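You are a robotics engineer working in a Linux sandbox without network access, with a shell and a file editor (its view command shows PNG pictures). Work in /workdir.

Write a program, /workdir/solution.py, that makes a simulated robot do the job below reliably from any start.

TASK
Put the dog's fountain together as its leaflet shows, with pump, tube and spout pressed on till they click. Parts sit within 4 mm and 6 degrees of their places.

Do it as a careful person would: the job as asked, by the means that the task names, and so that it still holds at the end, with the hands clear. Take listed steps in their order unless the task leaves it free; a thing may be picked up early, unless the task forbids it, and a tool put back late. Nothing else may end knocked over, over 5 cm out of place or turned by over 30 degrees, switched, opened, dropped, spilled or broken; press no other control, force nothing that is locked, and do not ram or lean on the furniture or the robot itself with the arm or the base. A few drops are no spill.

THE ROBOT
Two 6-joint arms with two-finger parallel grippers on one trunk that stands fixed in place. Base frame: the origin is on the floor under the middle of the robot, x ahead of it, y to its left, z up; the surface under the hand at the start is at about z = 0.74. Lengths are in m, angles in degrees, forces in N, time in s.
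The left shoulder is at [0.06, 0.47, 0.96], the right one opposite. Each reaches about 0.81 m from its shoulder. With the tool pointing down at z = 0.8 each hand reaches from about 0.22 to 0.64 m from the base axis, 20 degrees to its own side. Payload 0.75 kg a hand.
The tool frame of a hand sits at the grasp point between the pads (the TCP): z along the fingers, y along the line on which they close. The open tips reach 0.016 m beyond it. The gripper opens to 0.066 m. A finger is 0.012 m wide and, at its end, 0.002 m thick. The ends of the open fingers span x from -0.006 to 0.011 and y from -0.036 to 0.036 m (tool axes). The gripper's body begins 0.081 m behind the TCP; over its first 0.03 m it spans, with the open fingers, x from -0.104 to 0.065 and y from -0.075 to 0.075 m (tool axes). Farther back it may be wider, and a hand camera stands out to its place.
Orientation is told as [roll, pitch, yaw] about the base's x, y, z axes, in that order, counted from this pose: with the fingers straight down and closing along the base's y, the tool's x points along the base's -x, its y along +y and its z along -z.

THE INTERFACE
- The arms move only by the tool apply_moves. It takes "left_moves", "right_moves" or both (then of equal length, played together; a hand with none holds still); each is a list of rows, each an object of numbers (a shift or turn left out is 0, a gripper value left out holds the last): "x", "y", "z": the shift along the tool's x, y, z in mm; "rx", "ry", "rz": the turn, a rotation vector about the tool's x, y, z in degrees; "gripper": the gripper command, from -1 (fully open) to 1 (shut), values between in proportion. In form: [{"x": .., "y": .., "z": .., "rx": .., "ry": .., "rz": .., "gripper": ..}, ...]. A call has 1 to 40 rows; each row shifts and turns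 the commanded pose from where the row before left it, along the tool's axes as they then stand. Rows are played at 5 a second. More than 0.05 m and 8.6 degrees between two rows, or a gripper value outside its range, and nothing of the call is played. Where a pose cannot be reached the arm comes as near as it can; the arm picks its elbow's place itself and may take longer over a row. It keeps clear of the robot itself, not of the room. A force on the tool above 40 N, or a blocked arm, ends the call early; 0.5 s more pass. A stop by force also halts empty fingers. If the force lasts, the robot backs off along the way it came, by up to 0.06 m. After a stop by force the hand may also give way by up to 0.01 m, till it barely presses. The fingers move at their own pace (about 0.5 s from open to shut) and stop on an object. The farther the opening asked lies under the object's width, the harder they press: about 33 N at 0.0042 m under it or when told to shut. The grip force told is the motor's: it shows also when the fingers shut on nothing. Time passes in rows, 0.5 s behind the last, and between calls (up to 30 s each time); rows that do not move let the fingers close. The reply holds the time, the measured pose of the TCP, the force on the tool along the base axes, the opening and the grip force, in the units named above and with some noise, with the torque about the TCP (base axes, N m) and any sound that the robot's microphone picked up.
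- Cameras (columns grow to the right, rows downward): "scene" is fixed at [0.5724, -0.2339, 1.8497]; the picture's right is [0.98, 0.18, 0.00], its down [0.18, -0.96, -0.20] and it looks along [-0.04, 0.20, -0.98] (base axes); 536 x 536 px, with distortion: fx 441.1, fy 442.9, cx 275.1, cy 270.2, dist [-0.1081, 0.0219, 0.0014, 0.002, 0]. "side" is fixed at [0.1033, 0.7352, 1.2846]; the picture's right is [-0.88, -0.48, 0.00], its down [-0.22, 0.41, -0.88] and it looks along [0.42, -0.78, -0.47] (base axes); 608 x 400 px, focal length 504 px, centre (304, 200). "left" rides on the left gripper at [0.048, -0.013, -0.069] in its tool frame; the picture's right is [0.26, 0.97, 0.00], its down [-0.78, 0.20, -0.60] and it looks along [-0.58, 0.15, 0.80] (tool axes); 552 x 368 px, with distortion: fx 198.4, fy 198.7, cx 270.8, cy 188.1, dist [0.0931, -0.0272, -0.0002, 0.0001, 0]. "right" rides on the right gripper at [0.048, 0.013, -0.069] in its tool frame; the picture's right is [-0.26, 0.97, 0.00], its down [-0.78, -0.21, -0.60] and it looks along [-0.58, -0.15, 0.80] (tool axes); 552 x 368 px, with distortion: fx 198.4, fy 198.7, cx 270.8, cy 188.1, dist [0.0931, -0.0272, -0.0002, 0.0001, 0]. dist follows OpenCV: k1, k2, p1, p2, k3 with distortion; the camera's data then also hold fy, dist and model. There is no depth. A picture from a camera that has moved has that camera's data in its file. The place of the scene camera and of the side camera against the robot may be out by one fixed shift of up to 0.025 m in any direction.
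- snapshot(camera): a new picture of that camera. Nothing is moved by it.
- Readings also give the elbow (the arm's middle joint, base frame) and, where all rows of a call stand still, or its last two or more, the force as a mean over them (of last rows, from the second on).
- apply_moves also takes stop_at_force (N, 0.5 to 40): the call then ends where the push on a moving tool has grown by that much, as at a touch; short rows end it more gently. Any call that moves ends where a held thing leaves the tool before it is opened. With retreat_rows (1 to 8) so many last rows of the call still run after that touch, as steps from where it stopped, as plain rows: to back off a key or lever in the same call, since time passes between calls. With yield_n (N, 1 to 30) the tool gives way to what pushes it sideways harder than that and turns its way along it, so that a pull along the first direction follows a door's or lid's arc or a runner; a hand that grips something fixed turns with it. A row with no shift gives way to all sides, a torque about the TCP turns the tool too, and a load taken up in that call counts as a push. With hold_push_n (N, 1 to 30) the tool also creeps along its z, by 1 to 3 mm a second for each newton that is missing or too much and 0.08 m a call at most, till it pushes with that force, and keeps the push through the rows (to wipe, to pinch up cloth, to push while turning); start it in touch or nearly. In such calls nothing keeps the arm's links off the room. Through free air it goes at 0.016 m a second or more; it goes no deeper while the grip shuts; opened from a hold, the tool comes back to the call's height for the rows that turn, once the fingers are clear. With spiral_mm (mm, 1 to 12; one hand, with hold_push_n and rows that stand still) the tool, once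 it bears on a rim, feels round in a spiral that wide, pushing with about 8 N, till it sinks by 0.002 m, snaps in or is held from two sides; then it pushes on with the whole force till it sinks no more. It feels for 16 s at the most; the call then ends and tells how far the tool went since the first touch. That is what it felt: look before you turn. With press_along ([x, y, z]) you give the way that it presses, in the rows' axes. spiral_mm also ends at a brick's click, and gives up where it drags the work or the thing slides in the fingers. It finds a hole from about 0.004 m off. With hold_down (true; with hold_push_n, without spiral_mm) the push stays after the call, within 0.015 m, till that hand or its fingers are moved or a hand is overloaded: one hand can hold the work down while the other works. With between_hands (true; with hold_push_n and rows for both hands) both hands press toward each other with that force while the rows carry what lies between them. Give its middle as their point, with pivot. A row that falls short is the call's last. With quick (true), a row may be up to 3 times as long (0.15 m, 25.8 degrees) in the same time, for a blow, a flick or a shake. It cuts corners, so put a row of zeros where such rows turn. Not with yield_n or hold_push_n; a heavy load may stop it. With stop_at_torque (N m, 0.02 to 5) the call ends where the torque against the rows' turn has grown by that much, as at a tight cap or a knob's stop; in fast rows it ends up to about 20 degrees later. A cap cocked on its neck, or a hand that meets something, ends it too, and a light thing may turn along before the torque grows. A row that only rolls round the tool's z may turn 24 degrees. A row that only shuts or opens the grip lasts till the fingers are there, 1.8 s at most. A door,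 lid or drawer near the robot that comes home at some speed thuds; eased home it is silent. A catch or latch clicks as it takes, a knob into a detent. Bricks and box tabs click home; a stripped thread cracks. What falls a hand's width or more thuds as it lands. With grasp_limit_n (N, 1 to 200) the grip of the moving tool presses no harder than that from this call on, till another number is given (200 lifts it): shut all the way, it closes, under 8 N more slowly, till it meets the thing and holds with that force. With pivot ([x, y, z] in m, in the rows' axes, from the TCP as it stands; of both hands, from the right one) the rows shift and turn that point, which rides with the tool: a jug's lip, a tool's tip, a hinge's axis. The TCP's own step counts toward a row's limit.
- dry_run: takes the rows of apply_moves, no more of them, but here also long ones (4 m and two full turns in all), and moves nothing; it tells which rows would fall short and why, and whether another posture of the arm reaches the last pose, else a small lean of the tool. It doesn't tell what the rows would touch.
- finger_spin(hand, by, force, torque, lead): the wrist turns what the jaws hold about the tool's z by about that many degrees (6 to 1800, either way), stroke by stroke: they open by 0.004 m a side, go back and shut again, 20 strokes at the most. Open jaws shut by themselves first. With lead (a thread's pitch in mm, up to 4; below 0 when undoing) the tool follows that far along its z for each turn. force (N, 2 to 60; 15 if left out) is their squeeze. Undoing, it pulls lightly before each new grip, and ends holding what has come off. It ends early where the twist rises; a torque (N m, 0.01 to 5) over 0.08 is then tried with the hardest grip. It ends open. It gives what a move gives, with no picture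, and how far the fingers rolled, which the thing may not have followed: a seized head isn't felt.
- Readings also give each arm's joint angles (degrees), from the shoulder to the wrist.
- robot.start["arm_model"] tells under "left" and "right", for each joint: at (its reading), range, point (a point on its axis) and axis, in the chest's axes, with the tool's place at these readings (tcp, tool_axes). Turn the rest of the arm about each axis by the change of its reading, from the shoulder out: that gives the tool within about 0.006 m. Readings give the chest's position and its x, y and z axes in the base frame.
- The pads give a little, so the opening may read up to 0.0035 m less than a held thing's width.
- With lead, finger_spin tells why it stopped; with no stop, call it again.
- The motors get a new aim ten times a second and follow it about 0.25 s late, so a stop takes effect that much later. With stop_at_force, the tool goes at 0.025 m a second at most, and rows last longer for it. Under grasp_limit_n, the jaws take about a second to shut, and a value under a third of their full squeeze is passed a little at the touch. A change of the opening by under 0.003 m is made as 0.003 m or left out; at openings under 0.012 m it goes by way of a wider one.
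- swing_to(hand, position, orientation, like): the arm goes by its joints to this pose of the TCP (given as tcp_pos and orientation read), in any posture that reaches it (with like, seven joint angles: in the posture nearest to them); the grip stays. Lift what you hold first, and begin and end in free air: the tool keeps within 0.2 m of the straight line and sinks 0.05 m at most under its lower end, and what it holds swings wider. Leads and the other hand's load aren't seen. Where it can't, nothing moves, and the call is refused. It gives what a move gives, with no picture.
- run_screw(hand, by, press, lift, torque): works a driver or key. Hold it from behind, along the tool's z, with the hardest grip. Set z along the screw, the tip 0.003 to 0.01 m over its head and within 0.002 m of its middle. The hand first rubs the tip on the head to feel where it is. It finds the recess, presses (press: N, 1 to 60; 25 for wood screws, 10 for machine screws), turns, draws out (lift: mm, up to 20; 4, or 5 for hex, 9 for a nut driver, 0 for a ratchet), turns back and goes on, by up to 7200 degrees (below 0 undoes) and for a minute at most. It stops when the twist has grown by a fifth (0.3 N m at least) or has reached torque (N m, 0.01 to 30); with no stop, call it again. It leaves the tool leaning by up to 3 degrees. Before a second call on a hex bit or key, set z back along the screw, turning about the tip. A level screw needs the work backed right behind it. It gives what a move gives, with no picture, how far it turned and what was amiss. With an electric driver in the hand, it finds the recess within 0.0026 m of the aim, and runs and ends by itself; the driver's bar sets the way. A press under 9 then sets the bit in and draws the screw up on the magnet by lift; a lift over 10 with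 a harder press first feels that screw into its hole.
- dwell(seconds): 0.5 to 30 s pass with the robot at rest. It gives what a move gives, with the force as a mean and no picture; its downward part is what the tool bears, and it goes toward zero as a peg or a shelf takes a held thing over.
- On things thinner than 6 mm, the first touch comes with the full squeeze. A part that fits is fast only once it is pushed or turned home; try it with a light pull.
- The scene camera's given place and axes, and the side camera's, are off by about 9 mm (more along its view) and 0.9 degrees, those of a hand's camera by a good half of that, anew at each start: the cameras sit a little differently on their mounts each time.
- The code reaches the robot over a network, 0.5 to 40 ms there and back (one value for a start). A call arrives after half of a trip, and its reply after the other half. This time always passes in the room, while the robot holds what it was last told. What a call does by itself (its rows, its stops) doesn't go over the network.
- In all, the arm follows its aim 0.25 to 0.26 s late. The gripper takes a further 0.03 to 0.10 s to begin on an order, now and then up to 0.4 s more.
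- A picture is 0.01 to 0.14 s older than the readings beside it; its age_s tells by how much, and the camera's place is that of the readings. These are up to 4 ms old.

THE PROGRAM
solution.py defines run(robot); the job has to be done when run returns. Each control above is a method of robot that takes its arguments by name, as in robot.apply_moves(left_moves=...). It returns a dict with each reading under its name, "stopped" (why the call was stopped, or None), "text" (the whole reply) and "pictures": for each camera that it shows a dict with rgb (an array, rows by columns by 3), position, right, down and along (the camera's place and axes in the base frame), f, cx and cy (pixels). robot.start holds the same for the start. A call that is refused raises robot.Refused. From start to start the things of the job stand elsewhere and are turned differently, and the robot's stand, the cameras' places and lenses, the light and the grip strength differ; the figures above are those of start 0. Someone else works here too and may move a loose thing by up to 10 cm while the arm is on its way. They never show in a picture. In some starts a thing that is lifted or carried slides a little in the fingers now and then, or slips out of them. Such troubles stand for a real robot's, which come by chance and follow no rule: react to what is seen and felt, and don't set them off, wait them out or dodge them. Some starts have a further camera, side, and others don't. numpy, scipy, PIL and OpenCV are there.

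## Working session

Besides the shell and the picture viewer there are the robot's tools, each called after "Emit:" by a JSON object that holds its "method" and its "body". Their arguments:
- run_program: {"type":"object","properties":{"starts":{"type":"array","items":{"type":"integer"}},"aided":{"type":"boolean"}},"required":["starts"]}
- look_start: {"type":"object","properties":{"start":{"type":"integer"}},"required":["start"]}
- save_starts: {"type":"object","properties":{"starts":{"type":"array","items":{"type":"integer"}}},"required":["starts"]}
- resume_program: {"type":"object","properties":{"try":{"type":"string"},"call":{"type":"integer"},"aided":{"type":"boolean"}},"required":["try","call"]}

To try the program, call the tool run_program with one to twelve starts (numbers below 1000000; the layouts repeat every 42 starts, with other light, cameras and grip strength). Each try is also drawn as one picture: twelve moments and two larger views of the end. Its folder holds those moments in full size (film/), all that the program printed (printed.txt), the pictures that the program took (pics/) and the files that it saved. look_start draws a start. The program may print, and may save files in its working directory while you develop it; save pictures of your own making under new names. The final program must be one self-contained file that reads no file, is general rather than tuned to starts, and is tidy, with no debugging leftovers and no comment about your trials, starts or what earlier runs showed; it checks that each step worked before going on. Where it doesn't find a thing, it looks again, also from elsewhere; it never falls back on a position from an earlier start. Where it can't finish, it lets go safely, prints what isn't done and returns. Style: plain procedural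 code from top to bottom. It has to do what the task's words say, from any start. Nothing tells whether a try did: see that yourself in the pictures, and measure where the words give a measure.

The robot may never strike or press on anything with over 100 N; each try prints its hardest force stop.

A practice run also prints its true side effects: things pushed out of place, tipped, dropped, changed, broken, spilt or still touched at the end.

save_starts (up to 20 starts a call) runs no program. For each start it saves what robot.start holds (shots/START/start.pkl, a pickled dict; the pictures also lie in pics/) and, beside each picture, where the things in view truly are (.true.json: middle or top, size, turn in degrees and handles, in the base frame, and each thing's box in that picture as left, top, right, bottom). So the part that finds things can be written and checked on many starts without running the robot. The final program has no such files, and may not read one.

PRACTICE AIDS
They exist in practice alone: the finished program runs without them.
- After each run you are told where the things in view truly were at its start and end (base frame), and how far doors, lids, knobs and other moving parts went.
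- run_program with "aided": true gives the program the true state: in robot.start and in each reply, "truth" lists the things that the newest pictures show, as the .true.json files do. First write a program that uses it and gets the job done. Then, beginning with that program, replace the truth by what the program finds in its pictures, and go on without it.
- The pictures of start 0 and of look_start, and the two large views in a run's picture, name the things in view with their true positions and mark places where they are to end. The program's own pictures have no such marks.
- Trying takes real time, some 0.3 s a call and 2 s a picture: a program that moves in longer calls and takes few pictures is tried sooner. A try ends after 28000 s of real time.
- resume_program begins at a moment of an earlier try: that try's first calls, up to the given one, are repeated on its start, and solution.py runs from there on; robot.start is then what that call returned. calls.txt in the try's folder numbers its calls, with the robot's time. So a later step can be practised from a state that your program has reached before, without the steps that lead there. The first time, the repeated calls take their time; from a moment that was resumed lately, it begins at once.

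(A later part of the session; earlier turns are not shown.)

```bash
cd /workdir/work; cat src/p0*.py src/p1*.py src/p2*.py
```

```text
"""Puts the dog's fountain together: pump, foam ring, tube, tray, two filters, plate and spout.

Lengths are in metres and angles in radians. A pose is a 4 x 4 matrix in the base frame.
"""
from itertools import chain, cycle
from types import SimpleNamespace

import cv2
import numpy as np
from scipy.linalg import block_diag

DEG = np.pi / 180
MM = 0.001
HANDS = ("left", "right")

# All that the program knows; run() fills it in.
world = SimpleNamespace()


class Trouble(Exception):
    """A step did not work out."""


# ---------------------------------------------------------------- geometry

def turn(vector):
    return cv2.Rodrigues(np.array(vector, float))[0]


def turn_vector(matrix):
    return cv2.Rodrigues(np.ascontiguousarray(matrix))[0].ravel()


def about_x(angle):
    c, s = np.cos(angle), np.sin(angle)
    return np.array([[1, 0, 0], [0, c, -s], [0, s, c]])


def about_y(angle):
    c, s = np.cos(angle), np.sin(angle)
    return np.array([[c, 0, s], [0, 1, 0], [-s, 0, c]])


def about_z(angle):
    c, s = np.cos(angle), np.sin(angle)
    return np.array([[c, -s, 0], [s, c, 0], [0, 0, 1]])


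def pose_of(position, axes=None):
    pose = np.eye(4)
    pose[:3, 3] = position
    if axes is not None:
        pose[:3, :3] = axes
    return pose


def inverse(pose):
    return pose_of(-pose[:3, :3].T @ pose[:3, 3], pose[:3, :3].T)


def apply(pose, points):
    return np.asarray(points) @ pose[:3, :3].T + pose[:3, 3]


def shifted(pose, shift):
    moved = pose.copy()
    moved[..., :3, 3] += shift
    return moved


def raised(pose, height):
    return shifted(pose, [0, 0, height])


def unit(vectors):
    return vectors / (np.linalg.norm(vectors, axis=-1, keepdims=True) + 1e-12)


def wrap(angle, period=2 * np.pi):
    return (angle + period / 2) % period - period / 2


def yaw_of(pose):
    return np.arctan2(pose[1, 0], pose[0, 0])


def tilt_of(pose):
    return np.arccos(np.clip(pose[2, 2], -1, 1))


def is_askew(pose):
    return tilt_of(pose) > 10 * DEG


def pose_from(step):
    """The pose of a small step: three shifts and a rotation vector."""
    return pose_of(step[:3], turn(step[3:]))


def step_from(pose):
    return np.r_[pose[:3, 3], turn_vector(pose[:3, :3])]


def adjoint(pose):
    """Carries a small step from the frame that the pose describes into the frame that it is given in."""
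    x, y, z = pose[:3, 3]
    matrix = np.zeros((6, 6))
    matrix[:3, :3] = matrix[3:, 3:] = pose[:3, :3]
    matrix[:3, 3:] = np.array([[0, -z, y], [z, 0, -x], [-y, x, 0]]) @ pose[:3, :3]
    return matrix


def squared(axes):
    """The rotation nearest to a matrix."""
    left, _, right = np.linalg.svd(axes)
    return left @ right


def between(first, second, share):
    swing = turn_vector(second[:3, :3] @ first[:3, :3].T)
    return pose_of(first[:3, 3] + share * (second[:3, 3] - first[:3, 3]), turn(share * swing) @ first[:3, :3])


def gap_between(first, second):
    """Distance and angle from one pose to another."""
    cosine = (np.sum(first[:3, :3] * second[:3, :3]) - 1) / 2
    return np.linalg.norm(first[:3, 3] - second[:3, 3]), np.arccos(np.clip(cosine, -1, 1))

# ---------------------------------------------------------------- the arms

SHOULDER = {"left": np.array([0.06, 0.47, 0.96]), "right": np.array([0.06, -0.47, 0.96])}
UPPER_ARM, FOREARM, HAND_LENGTH = 0.3058, 0.300, 0.1997
REACH = 0.594                                        # from shoulder to wrist, with the elbow still bent
STIFFNESS = np.array([43, 265, 227, 10.4, 37, 10.4])  # of the joints, N m per radian
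POINTING_DOWN = np.diag([-1.0, 1.0, -1.0])
OPEN = 0.066
TIP = 0.016                                          # the fingertips reach this far beyond the TCP
FINGERTIPS = np.array([2 * MM, 0, TIP])
PINCH = np.array([2, 0, 8]) * MM                     # the middle of the fingertips' faces, in the tool's frame


def links(hand, q):
    """The tool's pose at the joint angles q, with the axis of each joint and a point on it."""
    waist = about_z(q[0])
    fore = waist @ about_y(q[1] + q[2])
    rolled = fore @ about_z(q[3])
    axes = rolled @ about_y(q[4]) @ about_z(q[5])
    elbow = SHOULDER[hand] + UPPER_ARM * (waist @ about_y(q[1]))[:, 2]
    wrist = elbow + FOREARM * fore[:, 2]
    joint_axes = np.array([waist[:, 2], waist[:, 1], waist[:, 1], fore[:, 2], rolled[:, 1], axes[:, 2]])
    points = np.array([SHOULDER[hand], SHOULDER[hand], elbow, wrist, wrist, wrist])
    return pose_of(wrist + HAND_LENGTH * axes[:, 2], axes), joint_axes, points


def wrist_at(hand, pose):
    """From the shoulder to the wrist; this and the next functions also take whole arrays of poses."""
    return pose[..., :3, 3] - HAND_LENGTH * pose[..., :3, 2] - SHOULDER[hand]


def solve_joints(hand, pose):
    x, y, z = np.moveaxis(wrist_at(hand, pose), -1, 0)
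    elbow = np.arccos(np.clip((x * x + y * y + z * z - UPPER_ARM ** 2 - FOREARM ** 2) / (2 * UPPER_ARM * FOREARM), -1, 1))
    waist = np.arctan2(y, x)
    shoulder = np.arctan2(np.hypot(x, y), z) - np.arctan2(FOREARM * np.sin(elbow), UPPER_ARM + FOREARM * np.cos(elbow))
    x, y, z = np.moveaxis(pose[..., :3, :3], (-2, -1), (0, 1))
    x, y = x * np.cos(waist) + y * np.sin(waist), y * np.cos(waist) - x * np.sin(waist)
    x, z = x * np.cos(shoulder + elbow) - z * np.sin(shoulder + elbow), z * np.cos(shoulder + elbow) + x * np.sin(shoulder + elbow)
    return np.stack([waist, shoulder, elbow, np.arctan2(y[2], x[2]), np.arccos(np.clip(z[2], -1, 1)), np.arctan2(z[1], -z[0])], axis=-1)


def joints_for(hand, pose):
    """The joint readings at which the tool truly has this pose."""
    error = world.arms[hand].error
    return solve_joints(hand, shifted(pose, -error[6:9])) - error[:6]


def stretch(hand, pose):
    """The distance from the shoulder to the wrist that a pose asks for, as the arm reads it."""
    error = world.arms[hand].error
    beyond = np.linalg.norm(wrist_at(hand, pose) - error[6:9], axis=-1) - UPPER_ARM - FOREARM
    elbow = joints_for(hand, pose)[..., 2]
    return np.sqrt(UPPER_ARM ** 2 + FOREARM ** 2 + 2 * UPPER_ARM * FOREARM * np.cos(elbow)) + np.maximum(beyond, 0)


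def reachable(hand, pose, slack=0.0):
    _, shoulder, _, roll, pitch, spin = np.moveaxis(joints_for(hand, pose) / DEG, -1, 0)
    length = stretch(hand, pose)
    beyond = np.max([shoulder - 77.5, abs(roll) - 80, 14 - pitch, pitch - 120, abs(spin) - 160], axis=0)
    return (0.24 - slack < length) & (length < REACH + slack) & (beyond < 500 * slack)


def tool_pose(hand, q=None):
    """Where the tool truly is, given what has been learnt of the arm's errors."""
    arm = world.arms[hand]
    return shifted(links(hand, (arm.q if q is None else q) + arm.error[:6])[0], arm.error[6:9])


def jacobian(hand, q, point):
    """Shift and turn of a point that rides with the tool, per radian of each joint."""
    error = world.arms[hand].error
    _, axes, points = links(hand, q + error[:6])
    return np.hstack([np.cross(axes, point - error[6:9] - points), axes]).T


def within_reach(hand, pose):
    """The pose, drawn toward the shoulder as far as needed."""
    inward = -unit(wrist_at(hand, pose) * [1, 1, 0])
    for _ in range(4):
        pose = shifted(pose, inward * max(0, stretch(hand, pose) - REACH))
    return pose


def bearing(hand, point):
    return np.arctan2(point[1] - SHOULDER[hand][1], point[0] - SHOULDER[hand][0])


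def hand_axes(heading, lean=0.0):
    """Tool axes with the jaws closing level and across the heading, the fingers leaning along it."""
    return about_z(heading) @ about_y(-lean) @ POINTING_DOWN


def listen(reply):
    world.clicks += any(line.startswith("heard") and ("snap" in line or "click" in line) for line in reply["text"].splitlines())


def take_readings(reply):
    for hand, arm in world.arms.items():
        roll, pitch, yaw = np.array(reply[hand + "_orientation"]) * DEG
        axes = about_z(yaw) @ about_y(pitch) @ about_x(roll) @ POINTING_DOWN
        arm.q = solve_joints(hand, pose_of(reply[hand + "_tcp_pos"], axes))
        arm.angles = reply[hand + "_joint angles"]
        arm.width, arm.squeeze = reply[hand + "_gripper_width"], reply[hand + "_grip_force"]
        arm.force = np.array(reply.get(hand + "_mean force", reply[hand + "_wrist_force"]))
    listen(reply)


def leads(hand, q):
    """How far the command has to lead each joint when it turns backward (row 0) or forward (row 1)."""
    upper, fore = np.sin(q[1]), np.sin(q[1] + q[2])
    return world.arms[hand].trim + DEG * np.array([
        [-0.25, -0.25 - 1.55 * upper - 0.76 * fore, -1.15, -0.08, -0.1, -0.3],
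        [0.2, 0.1 - 0.62 * upper - 0.1 * fore, -0.12, 0.08, 0.1, 0.3]])


def play(hand, commands, rest=0):
    """Send joint commands as rows of apply_moves."""
    arm = world.arms[hand]
    poses, width = [links(hand, arm.command)[0]], arm.width
    for command in commands:
        first, goal = poses[-1], links(hand, command)[0]
        distance, angle = gap_between(first, goal)
        count = int(max(distance / 0.048, angle / (8.3 * DEG))) + 1
        poses += [between(first, goal, (i + 1) / count) for i in range(count)]
    steps = [step_from(inverse(first) @ second) / np.repeat([MM, DEG], 3) for first, second in zip(poses, poses[1:])]
    rows = [dict(zip(("x", "y", "z", "rx", "ry", "rz"), step.tolist())) for step in steps] + [{}] * rest
    for first in range(0, len(rows), 40):
        reply = world.robot.apply_moves(**{hand + "_moves": rows[first:first + 40]})
        take_readings(reply)
        if reply["stopped"]:
            arm.command, arm.adrift = arm.q.copy(), True
            if "left the tool" in reply["stopped"] and abs(arm.width - width) < 3 * MM:
                # The jaws have not shut, so the part may only have crept; the next picture will tell.
                nearest = np.argmin([np.abs(command - arm.q).sum() for command in commands])
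                return play(hand, commands[nearest:], rest)
            if "measured" not in reply["stopped"]:
                anchor(hand)
            raise Trouble(f"the {hand} arm {reply['stopped']}")
    arm.command = np.array(commands[-1])


def anchor(hand):
    """Swing to where the arm is, in free air; its command, which a stop sets adrift, is then known exactly."""
    arm = world.arms[hand]
    command = arm.q + leads(hand, arm.q).mean(0)
    pose = links(hand, command)[0]
    axes = pose[:3, :3] @ POINTING_DOWN
    angles = np.array([np.arctan2(axes[2, 1], axes[2, 2]), -np.arcsin(axes[2, 0]), yaw_of(axes)]) / DEG
    arm.adrift = False
    take_readings(world.robot.swing_to(hand=hand, position=pose[:3, 3].tolist(), orientation=angles.tolist(),
                                       like=list(arm.angles)))
    arm.command = command


def follow(hand, poses):
    """Go through poses, with each joint's command leading by its friction and sag."""
    arm = world.arms[hand]
    commands, last = [], arm.q
    for pose in poses:
        q = joints_for(hand, pose)
        moving = np.abs(q - last) > 0.12 * DEG
        arm.forward = np.where(moving, q > last, arm.forward)
        last = np.where(moving, q, last)
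        lead = leads(hand, q)
        commands.append(q + np.where(arm.forward, lead[1], lead[0]))
    play(hand, commands)


def straight(first, second, step=0.03):
    distance, angle = gap_between(first, second)
    count = int(max(distance / step, angle / (6 * DEG))) + 1
    return [between(first, second, (i + 1) / count) for i in range(count)]


def glide(hand, goal, step=0.03):
    follow(hand, [within_reach(hand, pose) for pose in straight(tool_pose(hand), goal, step)])


def nudge(hand, goal, point, lift=True, free=True):
    """One fine correction of a point on the tool. The wrist has little friction and does the sideways
    part; the shoulder does the height; waist and elbow rest."""
    arm = world.arms[hand]
    now = tool_pose(hand)
    miss = apply(goal, point) - apply(now, point)
    twist = turn_vector(goal[:3, :3] @ now[:3, :3].T)[2]
    rates = jacobian(hand, arm.q, apply(now, point))
    used, rows = ([1, 3, 4, 5], [0, 1, 2, 5]) if lift else ([3, 4, 5], [0, 1, 5])
    wanted = arm.q.copy()
    wanted[used] += np.linalg.solve(rates[rows][:, used], np.r_[miss, 0, 0, twist][rows])
    lead = leads(hand, arm.q)
    command = wanted + lead.mean(0)
    if lift:
        arm.forward[1] = wanted[1] > arm.q[1]
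        command[1] = wanted[1] + lead[int(arm.forward[1]), 1]
    # The robot ignores very small changes of its aim; a short roll to and fro makes it take them.
    play(hand, [command + [0, 0, 0, 0, 0, 1.3 * DEG], command])
    if free:
        off = np.clip(wanted - arm.q, -0.6 * DEG, 0.6 * DEG)
        arm.trim += off * [0.5, 0, 0.5, 0.2, 0.2, 0.2]
        arm.trim[int(arm.forward[1]), 1] += 0.4 * off[1] * lift
        arm.trim = np.clip(arm.trim, -DEG, DEG)


def settle(hand, goal, point, across, height=1.5 * MM, twist=2 * DEG):
    """Correct until a point on the tool is where the goal has it."""
    arm = world.arms[hand]
    for attempt in range(12):
        now = tool_pose(hand)
        miss = apply(goal, point) - apply(now, point)
        off = joints_for(hand, goal) - arm.q
        if attempt < 3 and max(abs(off[0]) / 0.4, abs(off[2]) / 0.8) > DEG:
            follow(hand, [goal])
            off = np.clip(joints_for(hand, goal) - arm.q, -DEG, DEG)
            arm.trim[arm.forward[:3].astype(int), [0, 1, 2]] += 0.5 * off[:3]
        elif np.hypot(miss[0], miss[1]) > across or abs(miss[2]) > height or abs(yaw_of(goal @ inverse(now))) > twist:
            nudge(hand, goal, point, lift=abs(miss[2]) > 0.7 * height)
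        else:
            return True
    return False


def sink(hand, goal, point, floor):
    """Go down over the goal in short steps, to the height `floor` above it or till something bears the hand.
    Returns the height at which it came to rest."""
    def height():
        return (apply(tool_pose(hand), point) - apply(goal, point))[2]

    stalls = 0
    while (before := height()) > floor + 1.5 * MM and stalls < (3 if before > 2 * MM else 1):
        step = min(before - floor, 7 * MM) if stalls == 0 else (3 + 3.5 * stalls) * MM
        nudge(hand, raised(goal, before - step), point, free=False)
        stalls = 0 if before - height() > min(step / 3, 1.5 * MM) else stalls + 1
    return height()


def bear_down(hand, q, point, force):
    """Push straight down through a point on the tool, with the joints holding these angles."""
    lead = leads(hand, q)
    command = q + lead.mean(0) - force * jacobian(hand, world.arms[hand].q, apply(tool_pose(hand), point))[2] / STIFFNESS
    command[1] += (lead[1, 1] - lead[0, 1]) / 2
    play(hand, [command], rest=1)


def relax(hand):
    """Take the load off what the hand touches."""
    bear_down(hand, world.arms[hand].q, PINCH, 0)


def set_jaws(hand, width, **limit):
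    arm = world.arms[hand]
    q, command, row = arm.q, arm.command, {"gripper": float(np.clip(1 - 2 * width / OPEN, -1, 1))}
    reply = world.robot.apply_moves(**{hand + "_moves": [row]}, **limit)
    take_readings(reply)
    if reply["stopped"]:
        arm.command, arm.adrift = q, True
        play(hand, [command])
# ---------------------------------------------------------------- the shapes of the parts

CELL, RIM = 0.25 * MM, 45 * MM                       # grid and margin of the distance tables
ANY, DARK, BLUE, INDIGO = np.array([[0, 0, 0], [1, 0, 0], [0, 1, 0], [0, 0.8, 0.7]])


def lathe(profile, core=(0, 0), at=(0, 0)):
    """A profile swept round a rectangle, or round a point if the core is left out; all in mm.

    The profile lists radius and height, outward along the foot and back along the top. Letters mark the
    corners that show in pictures: o as the outline, in the part's own tone; s as an outline in any tone;
    w as the edge of a darker wall; h as the edge of a darker middle. A single corner is a mere marking.
    """
    corners = [item.split() for item in profile.split(",")]
    radius, height = np.array([corner[:2] for corner in corners], float).T * MM
    core = np.array(core) * MM
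    count = int(np.clip(radius.max() / (2.5 * MM), 2, 9))
    bases, angles = [], []
    for quarter, signs in enumerate(([1, 1], [-1, 1], [-1, -1], [1, -1])):
        first, last = core * signs, core * [-signs[1], signs[0]]
        length = int(min(np.linalg.norm(last - first) / (6.5 * MM), 24))
        bases += [first] * count + [first + (last - first) * (i + 0.5) / length for i in range(length)]
        angles += [quarter + (i + 0.5) / count for i in range(count)] + [quarter + 1] * length
    angles = np.array(angles) * np.pi / 2
    body = SimpleNamespace(radius=radius, height=height, core=core, at=np.array(at) * MM, table=None,
                           marks=["".join(corner[2:]) for corner in corners],
                           bases=np.c_[np.array(bases) + np.array(at) * MM, 0 * angles],
                           outward=np.c_[np.cos(angles), np.sin(angles), 0 * angles])
    if len(corners) > 1:
        solid = np.zeros((int((height.max() + 2 * RIM) / CELL), int((radius.max() + 2 * RIM) / CELL)), np.uint8)
        polygon = (np.c_[np.where(radius > 0, radius, -RIM), height] + RIM) / CELL
        cv2.fillPoly(solid, [np.round(polygon).astype(np.int32)], 1)
        body.table = CELL * (cv2.distanceTransform(1 - solid, cv2.DIST_L2, 5) - cv2.distanceTransform(solid, cv2.DIST_L2, 5))
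    return body


def shape(tone, *bodies):
    """A part, with its origin in the middle of its foot."""
    main = bodies[0]
    return SimpleNamespace(tone=tone, bodies=bodies, core=main.core, radius=main.radius.max(), round=not main.core.any(),
                           hull=np.concatenate(main.bases + main.radius.max() * main.outward + np.array([[[0, 0, 0]], [[0, 0, main.height.max()]]])),
                           flesh=main.bases + main.radius.mean() * main.outward + [0, 0, main.height.mean()],
                           half=main.core + main.radius.max(), height=max(body.height.max() for body in bodies))


SHAPES = {
    "basin": shape(BLUE, lathe("0 0, 13 0.5, 16.3 3, 16.6 73.3 ow, 15.7 74.6 o, 13.6 75, 12.6 74 w, 12.6 6, 0 6", (88.3, 58.3)),
                   lathe("20.4 6 w, 24.6 6 w, 24.3 10 w, 21.5 9.3 w"),
                   lathe("0 38, 1 38, 1 46, 0 46", (6, 40), (94, 0)), lathe("0 38, 1 38, 1 46, 0 46", (6, 40), (-94, 0))),
    "pump": shape(DARK, lathe("0 0, 19.9 0.6 o, 19.9 27.8 o, 18.1 29.7 o, 5.3 30 sw, 5.2 39 s, 4.3 39.7 s, 0 40")),
    "ring": shape(INDIGO, lathe("20.8 1.5 o, 22 0, 26.5 0 o, 28.8 1.7 o, 28.8 19.8 o, 26.5 22 o, 22 22, 20.8 20.4 ow")),
    "tube": shape(ANY, lathe("5.7 0 h, 8 0 o, 8 76 ow, 5.7 75.6 h")),
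    "tray": shape(ANY, lathe("0 0, 11 0, 10.9 17.9 ow, 8.5 17.8 w, 8.5 4.4, 0 4.4", (87, 57)),
                  lathe("9.4 4.4, 15 4.7 w, 14.6 23.9 w, 9.4 23.9 h"),
                  *[lathe("27.5 4.4, 30 4.4, 29.9 7.6 w, 27.8 7 w", at=(x, 0)) for x in (-56, 56)],
                  *[lathe("1.5 4.8 h", (0, 14.5), (x + 7 * i, 0)) for x in (-56, 56) for i in range(-2, 3)]),
    "filter": shape(DARK, lathe("0 0, 25.9 0.5 o, 26 14.1 o, 0 14.4"), lathe("21.9 15.2 h")),
    "plate": shape(ANY, lathe("0 0, 9 0, 9 7, 16.2 6.9 o, 16.5 9.9 o, 0 10", (89.6, 59.6)),
                   lathe("10 10, 15.9 10.1 sw, 15.7 24.6 sw, 9.8 24.5 h"),
                   *[lathe("2.5 10 h", at=(x, 18 * i)) for x in (-85, 85) for i in range(-2, 3)]),
    "cap": shape(BLUE, lathe("8.3 0, 12.6 0 o, 12.6 10.3 o, 20.6 10.3 o, 20.9 20 o, 19.3 21.8 o, 12 25.3 o, 4 26.6 o, 0 26.6, 0 10, 8.3 10"),
                 lathe("3.4 26.7 h")),
    "board": shape(-BLUE, lathe("0 -10, 1 -10 o, 1 0 o, 0 0", (164, 429))),
    "corners": shape(ANY, lathe("0 0, 6 0, 6 1, 0 1", (101, 71)),      # of the basin, given a wider berth
                     *[lathe("0 0, 6 0, 6 75, 0 75", at=(x, y)) for x in (-101, 101) for y in (-71, 71)]),
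    "peg": shape(ANY, lathe("0 0, 5.5 0, 5.5 8, 0 8")),
}
SHAPES["ring"].flesh[:, 2] = 0.018                   # round the pump, only its top shows its colour


def distance_to(kind, points):
    """From points in a part's own frame to its surface; below zero inside."""
    nearest = np.full(points.shape[:-1], RIM)
    for body in SHAPES[kind].bodies:
        if body.table is not None:
            radius = np.hypot(np.maximum(np.abs(points[..., 0] - body.at[0]) - body.core[0], 0),
                              np.maximum(np.abs(points[..., 1] - body.at[1]) - body.core[1], 0))
            rows = np.clip((points[..., 2] + RIM) / CELL + 0.5, 0, body.table.shape[0] - 1).astype(int)
            columns = np.minimum((radius + RIM) / CELL + 0.5, body.table.shape[1] - 1).astype(int)
            nearest = np.minimum(nearest, body.table[rows, columns])
    return nearest


def middle_of(kind, pose):
    return apply(pose, [0, 0, SHAPES[kind].height / 2])


def lying(kind, point, tilt, heading):
    """The pose of a round part that leans toward a heading, with its middle over a point on the floor."""
    form, axes = SHAPES[kind], about_z(heading) @ about_y(tilt)
    lowest = min(np.min(body.height * np.cos(tilt) - body.radius * np.sin(tilt)) for body in form.bodies)
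    return pose_of(point - np.r_[axes[:2, 2] * form.height / 2, lowest], axes)


def beyond_footprint(kind, pose, points):
    """How far points lie outside of an upright part, seen from above."""
    form = SHAPES[kind]
    over = np.abs((points[..., :2] - pose[:2, 3]) @ about_z(yaw_of(pose))[:2, :2]) - form.core
    return np.linalg.norm(np.maximum(over, 0), axis=-1) + np.minimum(over.max(-1), 0) - form.radius


def blocked(kind, points, eye, margin):
    """Which of the points a part hides from the eye, all in its own frame."""
    form = SHAPES[kind]
    rays = eye - points + 1e-9
    bounds = (np.array([np.r_[-form.half, 0] - margin, np.r_[form.half, form.height] + margin])[:, None] - points) / rays
    first, last = np.maximum(bounds.min(0).max(1), 0), np.minimum(bounds.max(0).min(1), 1)
    hidden = first < last
    if hidden.any():
        count = int(((last - first) * np.linalg.norm(rays, axis=1))[hidden].max() / (1.6 * MM)) + 2
        shares = np.linspace(first[hidden], last[hidden], count)[..., None]
        hidden[hidden] = distance_to(kind, points[hidden] + shares * rays[hidden]).min(0) < margin
    return hidden


def edge_samples(points, tangents, sides, tone):
    """Rows of: a point, the edge's direction there, the side away from the tone, the tone."""
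    return np.stack(np.broadcast_arrays(points, tangents, sides, tone), axis=1)


def edges_of(kind, eye):
    """Samples of the edges that a part shows to an eye, in its own frame."""
    form, up, samples = SHAPES[kind], np.array([0, 0, 1.0]), []
    for body in form.bodies:
        points = body.bases + body.radius[:, None, None] * body.outward + body.height[:, None, None] * up
        tangents = np.cross(up, body.outward)
        slopes = unit(np.c_[np.roll(body.height, -1) - body.height, body.radius - np.roll(body.radius, -1)])
        normals = slopes[:, :1, None] * body.outward + slopes[:, 1:, None] * up
        facing = np.sum(normals * unit(eye - points), axis=2)
        for i, marks in enumerate(body.marks):
            wall = i if abs(slopes[i, 0]) > abs(slopes[i - 1, 0]) else i - 1
            tone = form.tone if "o" in marks else ANY
            if "o" in marks or "s" in marks:
                samples.append(edge_samples(points[i], tangents, normals[i] + normals[i - 1], tone)[facing[i] * facing[i - 1] < 0])
            if "w" in marks:
                away = points[i] - points[(i + 1) % len(points) if wall == i else wall]
                samples.append(edge_samples(points[i], tangents, unit(away), DARK)[facing[wall] > 0.25])
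            if "h" in marks and (slopes[i, 1] + slopes[i - 1, 1] < 0) == (eye[2] < body.height[i]):
                samples.append(edge_samples(points[i], tangents, body.outward, DARK))
            if ("o" in marks or "s" in marks) and body.marks[(i + 1) % len(points)] and slopes[i, 0] > 0.1:
                # Where a side wall turns away from the eye.
                for j in np.flatnonzero(facing[i] * np.roll(facing[i], 1) < 0):
                    share = facing[i, j] / (facing[i, j] - facing[i, j - 1])
                    outward = unit(body.outward[j] * (1 - share) + body.outward[j - 1] * share)
                    first, last = body.bases[j] + body.radius[i:i + 2, None] * outward + body.height[i:i + 2, None] * up
                    count = int(np.linalg.norm(last - first) / (3.5 * MM)) + 1
                    line = first + (last - first) * (np.arange(count)[:, None] + 0.5) / count
                    samples.append(edge_samples(line, unit(last - first), slopes[i, 0] * outward + slopes[i, 1] * up, tone))
    samples = np.concatenate(samples)
    return samples[~blocked(kind, samples[:, 0], eye, -0.6 * MM)]


# Cross sections of a finger in mm: z, x from and to, y from and to (counted from the face of its tip).
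FINGER = np.array([(16, -3.3, 7.8, 0, 2), (-13, -11, 11, 1.9, 17), (-38, -18, 21, 3.5, 27.5), (-50, -22, 27, 4, 28),
                   (-62, -23, 26, 4.5, 27), (-76, -23, 22, 5, 26)]) * MM


def finger_corners(width):
    """By finger, cross section and corner, in the tool's frame."""
    z, x0, x1, y0, y1 = FINGER.T
    corners = np.array([[x0, y0, z], [x1, y0, z], [x1, y1, z], [x0, y1, z]]).transpose(2, 0, 1) + [0, width / 2, 0]
    return np.array([corners, corners * [1, -1, 1]])


def finger_edges(width):
    """Samples of the fingers' outline as their own camera sees it."""
    samples = []
    for corners, sign in zip(finger_corners(width), (1, -1)):
        for first, last, side, count in ((corners[0, 2], corners[1, 2], (1, sign, 0), 14), (corners[0, 0], corners[0, 1], (0, -sign, 0), 8),
                                         (corners[0, 0], corners[2, 0], (0, -sign, 0), 14)):
            line = first + (last - first) * np.linspace(0.1, 0.9, count)[:, None]
            samples.append(edge_samples(line, unit(last - first), np.array(side, float), DARK))
    return np.concatenate(samples)
```

```bash
cd /workdir/work; cat src/p3*.py src/p4*.py
```

```text
# ---------------------------------------------------------------- fitting shapes to pictures

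SCATTER = np.random.default_rng(0).normal(size=(4000, 6)).clip(-3, 3) * 1.2


def project(view, points):
    """Pixels of points in the camera's frame."""
    k1, k2, p1, p2, k3 = view.distortion
    depth = np.maximum(points[..., 2], 1e-3)
    x, y = points[..., 0] / depth, points[..., 1] / depth
    r2 = np.minimum(x * x + y * y, 3.0)
    scale = 1 + r2 * (k1 + r2 * (k2 + r2 * k3))
    return np.stack([x * scale + 2 * p1 * x * y + p2 * (r2 + 2 * x * x),
                     y * scale + 2 * p2 * x * y + p1 * (r2 + 2 * y * y)], axis=-1) * view.focal + view.centre


def pixel_indices(view, pixels):
    rows, columns = view.covered.shape
    return (np.clip(pixels[..., 1] + 0.5, 0, rows - 1).astype(int), np.clip(pixels[..., 0] + 0.5, 0, columns - 1).astype(int))


def view_from(camera, picture):
    """A picture made ready for fitting: how dark, how blue and how red it is at each pixel."""
    rgb = cv2.GaussianBlur(picture["rgb"].astype(np.float32), (0, 0), 0.6)
    grey = rgb.mean(2)
    level = cv2.GaussianBlur(grey, (0, 0), 3) + 70
    tones = np.dstack([-grey, (rgb[..., 2] - rgb[..., :2].mean(2)) * 1.3, (rgb[..., 0] - rgb[..., 1]) * 0.7])
    tones[..., 1:] *= (level / (grey + 70))[..., None]
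    axes = squared(np.array([picture["right"], picture["down"], picture["along"]]).T)
    view = SimpleNamespace(camera=camera, rgb=rgb, tones=tones, level=level, given=pose_of(picture["position"], axes),
                           focal=np.array([picture["f"], picture.get("fy", picture["f"])]),
                           centre=np.array([picture["cx"], picture["cy"]]), distortion=picture.get("dist", np.zeros(5)),
                           grain=np.median(np.abs(tones[:, 2:] - tones[:, :-2]), axis=(0, 1)),
                           white=np.percentile(rgb[::3, ::3], 92, axis=(0, 1)), slopes={}, q=None)
    if camera in HANDS:
        view.q, view.width = world.arms[camera].q.copy(), world.arms[camera].width
    cover(view, 3)
    return view


def cover(view, margin):
    """Mark the picture's border and the pixels that the hand's own fingers take up."""
    covered = np.zeros(view.level.shape, np.uint8)
    if view.camera in HANDS and margin:
        for corners in apply(inverse(mount(view.camera)), finger_corners(view.width)):
            for first, last in zip(corners[:-2], corners[1:]):
                pixels = project(view, np.linspace(first, last, 4).reshape(-1, 3)).clip(-3000, 3000)
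                cv2.fillConvexPoly(covered, cv2.convexHull(np.round(pixels).astype(np.int32)), 1)
        covered = cv2.dilate(covered, np.ones((2 * margin + 1, 2 * margin + 1), np.uint8))
    view.covered = np.pad(covered[3:-3, 3:-3], 3, constant_values=1) > 0


def trace(view, edges, pose):
    """Pixels and normals of edge samples, and how far each moves along its normal for a step of the pose."""
    points = apply(pose, edges[:, 0])
    pixels = project(view, points)
    rates = (project(view, points[:, None] + 1e-5 * pose[:3, :3].T) - pixels[:, None]) / 1e-5
    along, side = np.einsum("nki,nij->knj", edges[:, 1:3], rates)
    normals = unit(along[:, ::-1] * [1, -1])
    normals *= np.where(np.sum(normals * side, axis=1) < 0, -1, 1)[:, None]
    shifts = np.einsum("nij,nj->ni", rates, normals)
    return pixels, normals, np.hstack([shifts, np.cross(edges[:, 0], shifts)])


def strength(changes, tones):
    """How much a change of the tones across an edge looks as it should."""
    return np.where(tones.any(-1), -np.sum(changes * tones, axis=-1), np.linalg.norm(changes, axis=-1))


def nearest_edges(view, pixels, normals, tones, reach):
    """Offset along each normal to the best edge within reach, and how clear that edge is (0 to 1)."""
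    offsets = np.arange(-reach - 1.5, reach + 1.6, 0.5)
    lines = pixels[:, None] + offsets[:, None] * normals[:, None]
    sideways = 1.3 * normals[:, None, ::-1] * [1, -1]
    values = sum(cv2.remap(view.tones, (lines + side * sideways).astype(np.float32), None, cv2.INTER_LINEAR,
                           borderMode=cv2.BORDER_REPLICATE) for side in (-1, 0, 1)) / 3
    power, offsets = strength(values[:, 4:] - values[:, :-4], tones[:, None]), offsets[2:-2]
    peaks = np.zeros(power.shape, bool)
    peaks[:, 1:-1] = (power[:, 1:-1] >= power[:, 2:]) & (power[:, 1:-1] > power[:, :-2])
    best = np.clip(np.argmax(peaks * power * np.exp(-(offsets / reach) ** 2), axis=1), 1, len(offsets) - 2)
    each = np.arange(len(best))
    before, top, after = power[each, best - 1], power[each, best], power[each, best + 1]
    offset = offsets[best] + 0.25 * np.clip((before - after) / np.minimum(before - 2 * top + after, -1e-6), -1, 1)
    faint = 1.5 * strength(-view.grain * np.where(tones.any(1)[:, None], tones, 1), tones)
    faint = faint + 0.015 * view.level[pixel_indices(view, pixels)]
    free = ~view.covered[pixel_indices(view, pixels + offset[:, None] * normals)]
    return offset, peaks[each, best] * free * np.clip(top / faint - 0.8, 0, 1)


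def search(view, edges, pose, spread, keep):
    """Try many steps of a pose, scattered by their covariance. Returns the best few and their coarseness in pixels."""
    edges = edges[::len(edges) // 130 + 1]
    pixels, normals, rates = trace(view, edges, pose)
    doubt = np.sqrt(np.mean(np.sum(rates @ spread * rates, axis=1)))
    blur = 1 if doubt < 9 else 2 if doubt < 18 else 4
    if blur not in view.slopes:
        smooth = cv2.GaussianBlur(view.tones, (0, 0), blur)
        view.slopes[blur] = np.stack(np.gradient(smooth, axis=(1, 0)), axis=-1) * (blur / view.level * ~view.covered)[..., None, None]
    steps = SCATTER[:int(np.clip(60 * (doubt / blur) ** 2, 60, len(SCATTER)))] @ np.linalg.cholesky(spread).T
    steps[0] = 0
    points = edges[:, 0] + steps[:, None, :3] + np.cross(steps[:, None, 3:], edges[:, 0])
    slopes = view.slopes[blur][pixel_indices(view, project(view, apply(pose, points)))]
    across = strength(np.einsum("cntk,nk->cnt", slopes, normals), edges[:, 3])
    along = np.abs(strength(np.einsum("cntk,nk->cnt", slopes, normals[:, ::-1] * [1, -1]), edges[:, 3]))
    scores = np.mean((np.maximum(across, 0) - 0.5 * along) / (np.abs(across) + along + 0.025), axis=1)
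    found = []
    for _ in range(keep):
        best = np.argmax(scores)
        found.append((scores[best], pose @ pose_from(steps[best])))
        scores[np.mean(np.abs((steps - steps[best]) @ rates.T), axis=1) < 1.5 * blur] = -1
    return [item for item in found if item[0] > max(0, 0.6 * found[0][0])], blur


def refine(view, edges, pose, guess, spread, blur):
    """Draw a pose onto the edges in the picture. Returns it with the share and the number of the samples
    that match, their extent in pixels, and the information that the edges hold about it."""
    prior = np.linalg.inv(spread)
    leeway = max(1, 0.7 * MM * view.focal[0] / np.linalg.norm(pose[:3, 3]))   # what the shape's own errors make in pixels
    for reach in [reach * leeway for reach in (10, 7, 5, 3.5, 2.5, 2, 2) if reach <= 2 + 2 * blur]:
        pixels, normals, rates = trace(view, edges, pose)
        offsets, clear = nearest_edges(view, pixels, normals, edges[:, 3], reach)
        drift, step = step_from(inverse(guess) @ pose), np.zeros(6)
        for scale in (0.6, 0.4, 0.3, 0.3):
            weights = clear / (1 + ((offsets - rates @ step) / (scale * reach)) ** 2) ** 2
            weights /= leeway ** 2
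            information = rates.T * weights @ rates
            step = np.linalg.solve(information + prior, rates.T @ (weights * offsets) - prior @ drift)
        pose = pose @ pose_from(step)
    hits = clear * np.exp(-((offsets - rates @ step) / leeway) ** 2)
    shown = np.sum(~view.covered[pixel_indices(view, pixels)])
    return SimpleNamespace(pose=pose, share=hits.sum() / (shown + 4), matched=hits.sum(), information=information,
                           extent=4 * len(np.unique(pixels[hits > 0.5] // 4, axis=0)))


def match(view, edges_at, guesses, spread, keep=3):
    """The best fit near any of the guessed poses in the camera's frame, or None if too little would show."""
    starts, fits = [], []
    for guess in guesses:
        edges = edges_at(guess)
        if np.sum(~view.covered[pixel_indices(view, project(view, apply(guess, edges[:, 0])))]) >= 12:
            found, blur = search(view, edges, guess, spread, 3)
            starts += [(score, pose, guess, edges, blur) for score, pose in found]
    for _, pose, guess, edges, blur in sorted(starts, key=lambda start: -start[0])[:keep]:
        fit = refine(view, edges, pose, guess, 4 * spread, blur)
        if gap_between(fit.pose, guess)[0] > 4 * MM and len(edges := edges_at(fit.pose)) >= 12:
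            fit = refine(view, edges, fit.pose, guess, 4 * spread, 1)
        fits.append(fit)
    return max(fits, key=lambda fit: fit.share * fit.matched ** 0.3, default=None)
# ---------------------------------------------------------------- what is where
#
# A stay is a thing at rest in one place: in the room, on the basin or in a hand. A sighting is its pose
# in one picture. All sightings together give the stays' poses and the errors of arms and cameras.

BOARD_TOP = 0.750
ARM_DOUBT = np.r_[np.array([1.2, 0.6, 0.6, 3, 3, 3]) * DEG,   # joints
                  np.array([7, 7, 3]) * MM,                   # shoulder's place
                  [4.5 * MM] * 3, [0.4 * DEG] * 3]            # camera on its mount
SCENE_DOUBT = np.r_[[18 * MM] * 3, [1.0 * DEG] * 3]
FIRST_DOUBT = np.r_[ARM_DOUBT, ARM_DOUBT, SCENE_DOUBT]
CAMERA_COLUMNS = {"left": np.arange(15), "right": np.arange(15, 30), "scene": np.arange(30, 36)}


def doubt(across, height, tilt, yaw):
    """Standard deviations of a pose, from mm and degrees."""
    return np.array([across * MM, across * MM, height * MM, tilt * DEG, tilt * DEG, yaw * DEG])


def mount(hand):
    """The hand's camera in the tool's frame."""
    return world.arms[hand].mount @ pose_from(world.arms[hand].error[9:])


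def camera_pose(view):
    if view.camera in HANDS:
        return tool_pose(view.camera, view.q) @ mount(view.camera)
    return view.given @ pose_from(world.scene_error)


def kind_of(name):
    return name.split()[-1]


def spread_of(kind, pose, deviation):
    """The covariance of a loose thing's pose, from deviations along its own axes, or level ones if it is askew."""
    frame = adjoint(inverse(pose) @ pose_of(middle_of(kind, pose))) if is_askew(pose) else np.eye(6)
    return frame * deviation ** 2 @ frame.T


def new_stay(name, pose, deviation, base=None):
    """From now on the thing is taken to be here; the pose is given in the frame of its base.

    In a hand the deviations are those of the point between the fingertips: across the jaws, along them and upward."""
    spread = spread_of(kind_of(name), pose, deviation)
    if base in HANDS:
        up = unit(tool_pose(base)[2, :3] * [1, 0, 1])
        frame = adjoint(inverse(pose) @ pose_of(PINCH, np.array([np.cross([0, 1, 0], up), [0, 1, 0], up]).T))
        spread = frame * deviation ** 2 @ frame.T
    stay = SimpleNamespace(name=name, kind=kind_of(name), pose=pose, guess=pose, base=base, seen=False,
                           weight=np.linalg.inv(spread), columns=len(world.spread) + np.arange(6))
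    world.stays.append(stay)
    world.parts[name] = stay
    world.spread = block_diag(world.spread, spread)
    return stay


def place_of(name):
    stay = world.parts[name]
    if stay.base is None:
        return stay.pose
    return (tool_pose(stay.base) if stay.base in HANDS else place_of(stay.base)) @ stay.pose


def corners_of(name):
    return apply(place_of(name), SHAPES[kind_of(name)].hull)


def predict(view, stay, carrier):
    """A stay's pose in a camera's frame, and its rates of change with the unknowns in the given columns."""
    hand, columns = view.camera, [CAMERA_COLUMNS[view.camera]]
    if hand in HANDS and (stay is None or stay.base == hand):
        pose = inverse(mount(hand)) @ (np.eye(4) if stay is None else stay.pose)
        rates = [np.zeros((6, 9)), -adjoint(inverse(pose))]
    else:
        place = stay.pose if carrier is None else carrier.pose @ stay.pose
        pose, rates = inverse(camera_pose(view)) @ place, []
        if hand in HANDS:
            moves = np.hstack([jacobian(hand, view.q, np.zeros(3)), np.eye(6, 3)])
            rates.append(-adjoint(inverse(place)) @ moves)
        rates.append(-adjoint(inverse(pose)))
    if stay is not None:
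        rates.append(np.eye(6))
        columns.append(stay.columns)
    if carrier is not None:
        rates.append(adjoint(inverse(stay.pose)))
        columns.append(carrier.columns)
    return pose, np.hstack(rates), np.concatenate(columns)


def carrier_of(stay):
    return world.parts.get(stay.base)


def record(view, stay, fit):
    """Keep a sighting, trusted no further than the shapes and the arm's model deserve."""
    size = SHAPES[stay.kind].half.min() if stay else 0.03
    ray = inverse(fit.pose)[:3, 3]
    noise = np.diag(np.r_[[0.3 * MM if view.camera in HANDS else 1.5 * MM] * 3, [0.1 * DEG + 0.3 * MM / size] * 3] ** 2)
    noise[:3, :3] += np.outer(ray, ray) * ((0.3 * MM + 0.2 * np.linalg.norm(ray) / view.focal[0]) / size) ** 2
    information = np.linalg.solve(np.eye(6) + fit.information @ noise, fit.information)
    world.sightings.append(SimpleNamespace(view=SimpleNamespace(camera=view.camera, q=view.q, given=view.given), stay=stay,
                                           carrier=stay and carrier_of(stay), pose=fit.pose, information=information))


def solve(rounds=3):
    """Least squares over all sightings; one that disagrees with the rest counts for less."""
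    for _ in range(rounds):
        errors = [world.arms[hand].error for hand in HANDS] + [world.scene_error]
        normal = block_diag(np.diag(FIRST_DOUBT ** -2), *[stay.weight for stay in world.stays])
        pull = -normal @ np.concatenate(errors + [step_from(inverse(stay.guess) @ stay.pose) for stay in world.stays])
        for sighting in world.sightings:
            pose, rates, columns = predict(sighting.view, sighting.stay, sighting.carrier)
            miss = step_from(inverse(pose) @ sighting.pose)
            fresh = not hasattr(sighting, "trust")
            sighting.trust = 1 if fresh else 1 / (1 + miss @ sighting.information @ miss / 20)
            weighted = sighting.trust * rates.T @ sighting.information
            normal[np.ix_(columns, columns)] += weighted @ rates
            pull[columns] += weighted @ miss
        step = np.linalg.solve(normal, pull)
        for error, columns in zip(errors, CAMERA_COLUMNS.values()):
            error += step[columns]
        for stay in world.stays:
            stay.pose = stay.pose @ pose_from(step[stay.columns])
    world.spread = np.linalg.inv(normal)


def shown_edges(view, name, pose):
    """The edges of a thing at this pose in the camera's frame that no other thing hides."""
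    eye = inverse(pose)[:3, 3]
    edges = edges_of(kind_of(name), eye)
    if name == "ring" and name in world.parts and (stay := world.parts[name]).base in HANDS:
        # Nipped by the jaws, the ring is an oval.
        across = stay.pose[1, :3]
        edges[:, 0] -= np.outer(edges[:, 0] @ across, across) * max(0, 1 - world.arms[stay.base].width / 0.0568)
    edges = edges[apply(pose, edges[:, 0])[:, 2] > 0.015]
    for other, stay in world.parts.items():
        if other not in (name, "board", "peg"):
            frame = inverse(place_of(other)) @ (place_of(name) if {name, other} <= {"basin", *world.done} else camera_pose(view) @ pose)
            edges = edges[~blocked(stay.kind, apply(frame, edges[:, 0]), apply(frame, eye), 0.5 * MM)]
    return edges


def sight(view, name, slack=doubt(0.7, 0.7, 0.4, 0.4)):
    """Look for a thing near where it should be; returns the fit if it is there."""
    stay = world.parts[name]
    guess, rates, columns = predict(view, stay, carrier_of(stay))
    spread = rates @ world.spread[np.ix_(columns, columns)] @ rates.T
    if SHAPES[stay.kind].round:
        spread[5] = spread[:, 5] = 0
    fit = match(view, lambda pose: shown_edges(view, name, pose), [guess], spread + np.diag(slack ** 2))
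    if fit:
        miss = step_from(inverse(guess) @ fit.pose)
        fit.surprise = miss @ np.linalg.solve(np.eye(6) + fit.information @ (spread + np.diag(doubt(0.7, 1, 1, 0.5) ** 2)), fit.information) @ miss
    return fit if fit and fit.share > 0.45 else None


def sight_fingers(view):
    """The fingers show where the camera sits on the hand."""
    guess, rates, columns = predict(view, None, None)
    spread = rates @ world.spread[np.ix_(columns, columns)] @ rates.T + np.diag(doubt(0.3, 0.3, 0.2, 0.2) ** 2)
    cover(view, 0)
    fit = match(view, lambda pose: finger_edges(view.width), [guess], spread)
    if fit and fit.share > 0.5:
        record(view, None, fit)
        solve()
    view.slopes.clear()
    cover(view, 3)
    return fit


def start_knowledge(start):
    world.arms = {hand: SimpleNamespace(error=np.zeros(15), trim=np.zeros((2, 6)), forward=np.ones(6, bool), adrift=True)
                  for hand in HANDS}
    world.scene_error, world.overview, world.clicks, world.done = np.zeros(6), None, 0, []
    world.spins = cycle((0, 110, -110, 55, -55))
    world.parts, world.stays, world.sightings, world.refuted, world.shunned, world.losses = {}, [], [], [], [], []
    world.spread = np.diag(FIRST_DOUBT ** 2)
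    take_readings(start)
    for hand, arm in world.arms.items():
        picture = start["pictures"][hand]
        axes = squared(np.array([picture["right"], picture["down"], picture["along"]]).T)
        arm.command, arm.mount = arm.q, inverse(tool_pose(hand)) @ pose_of(picture["position"], axes)
```

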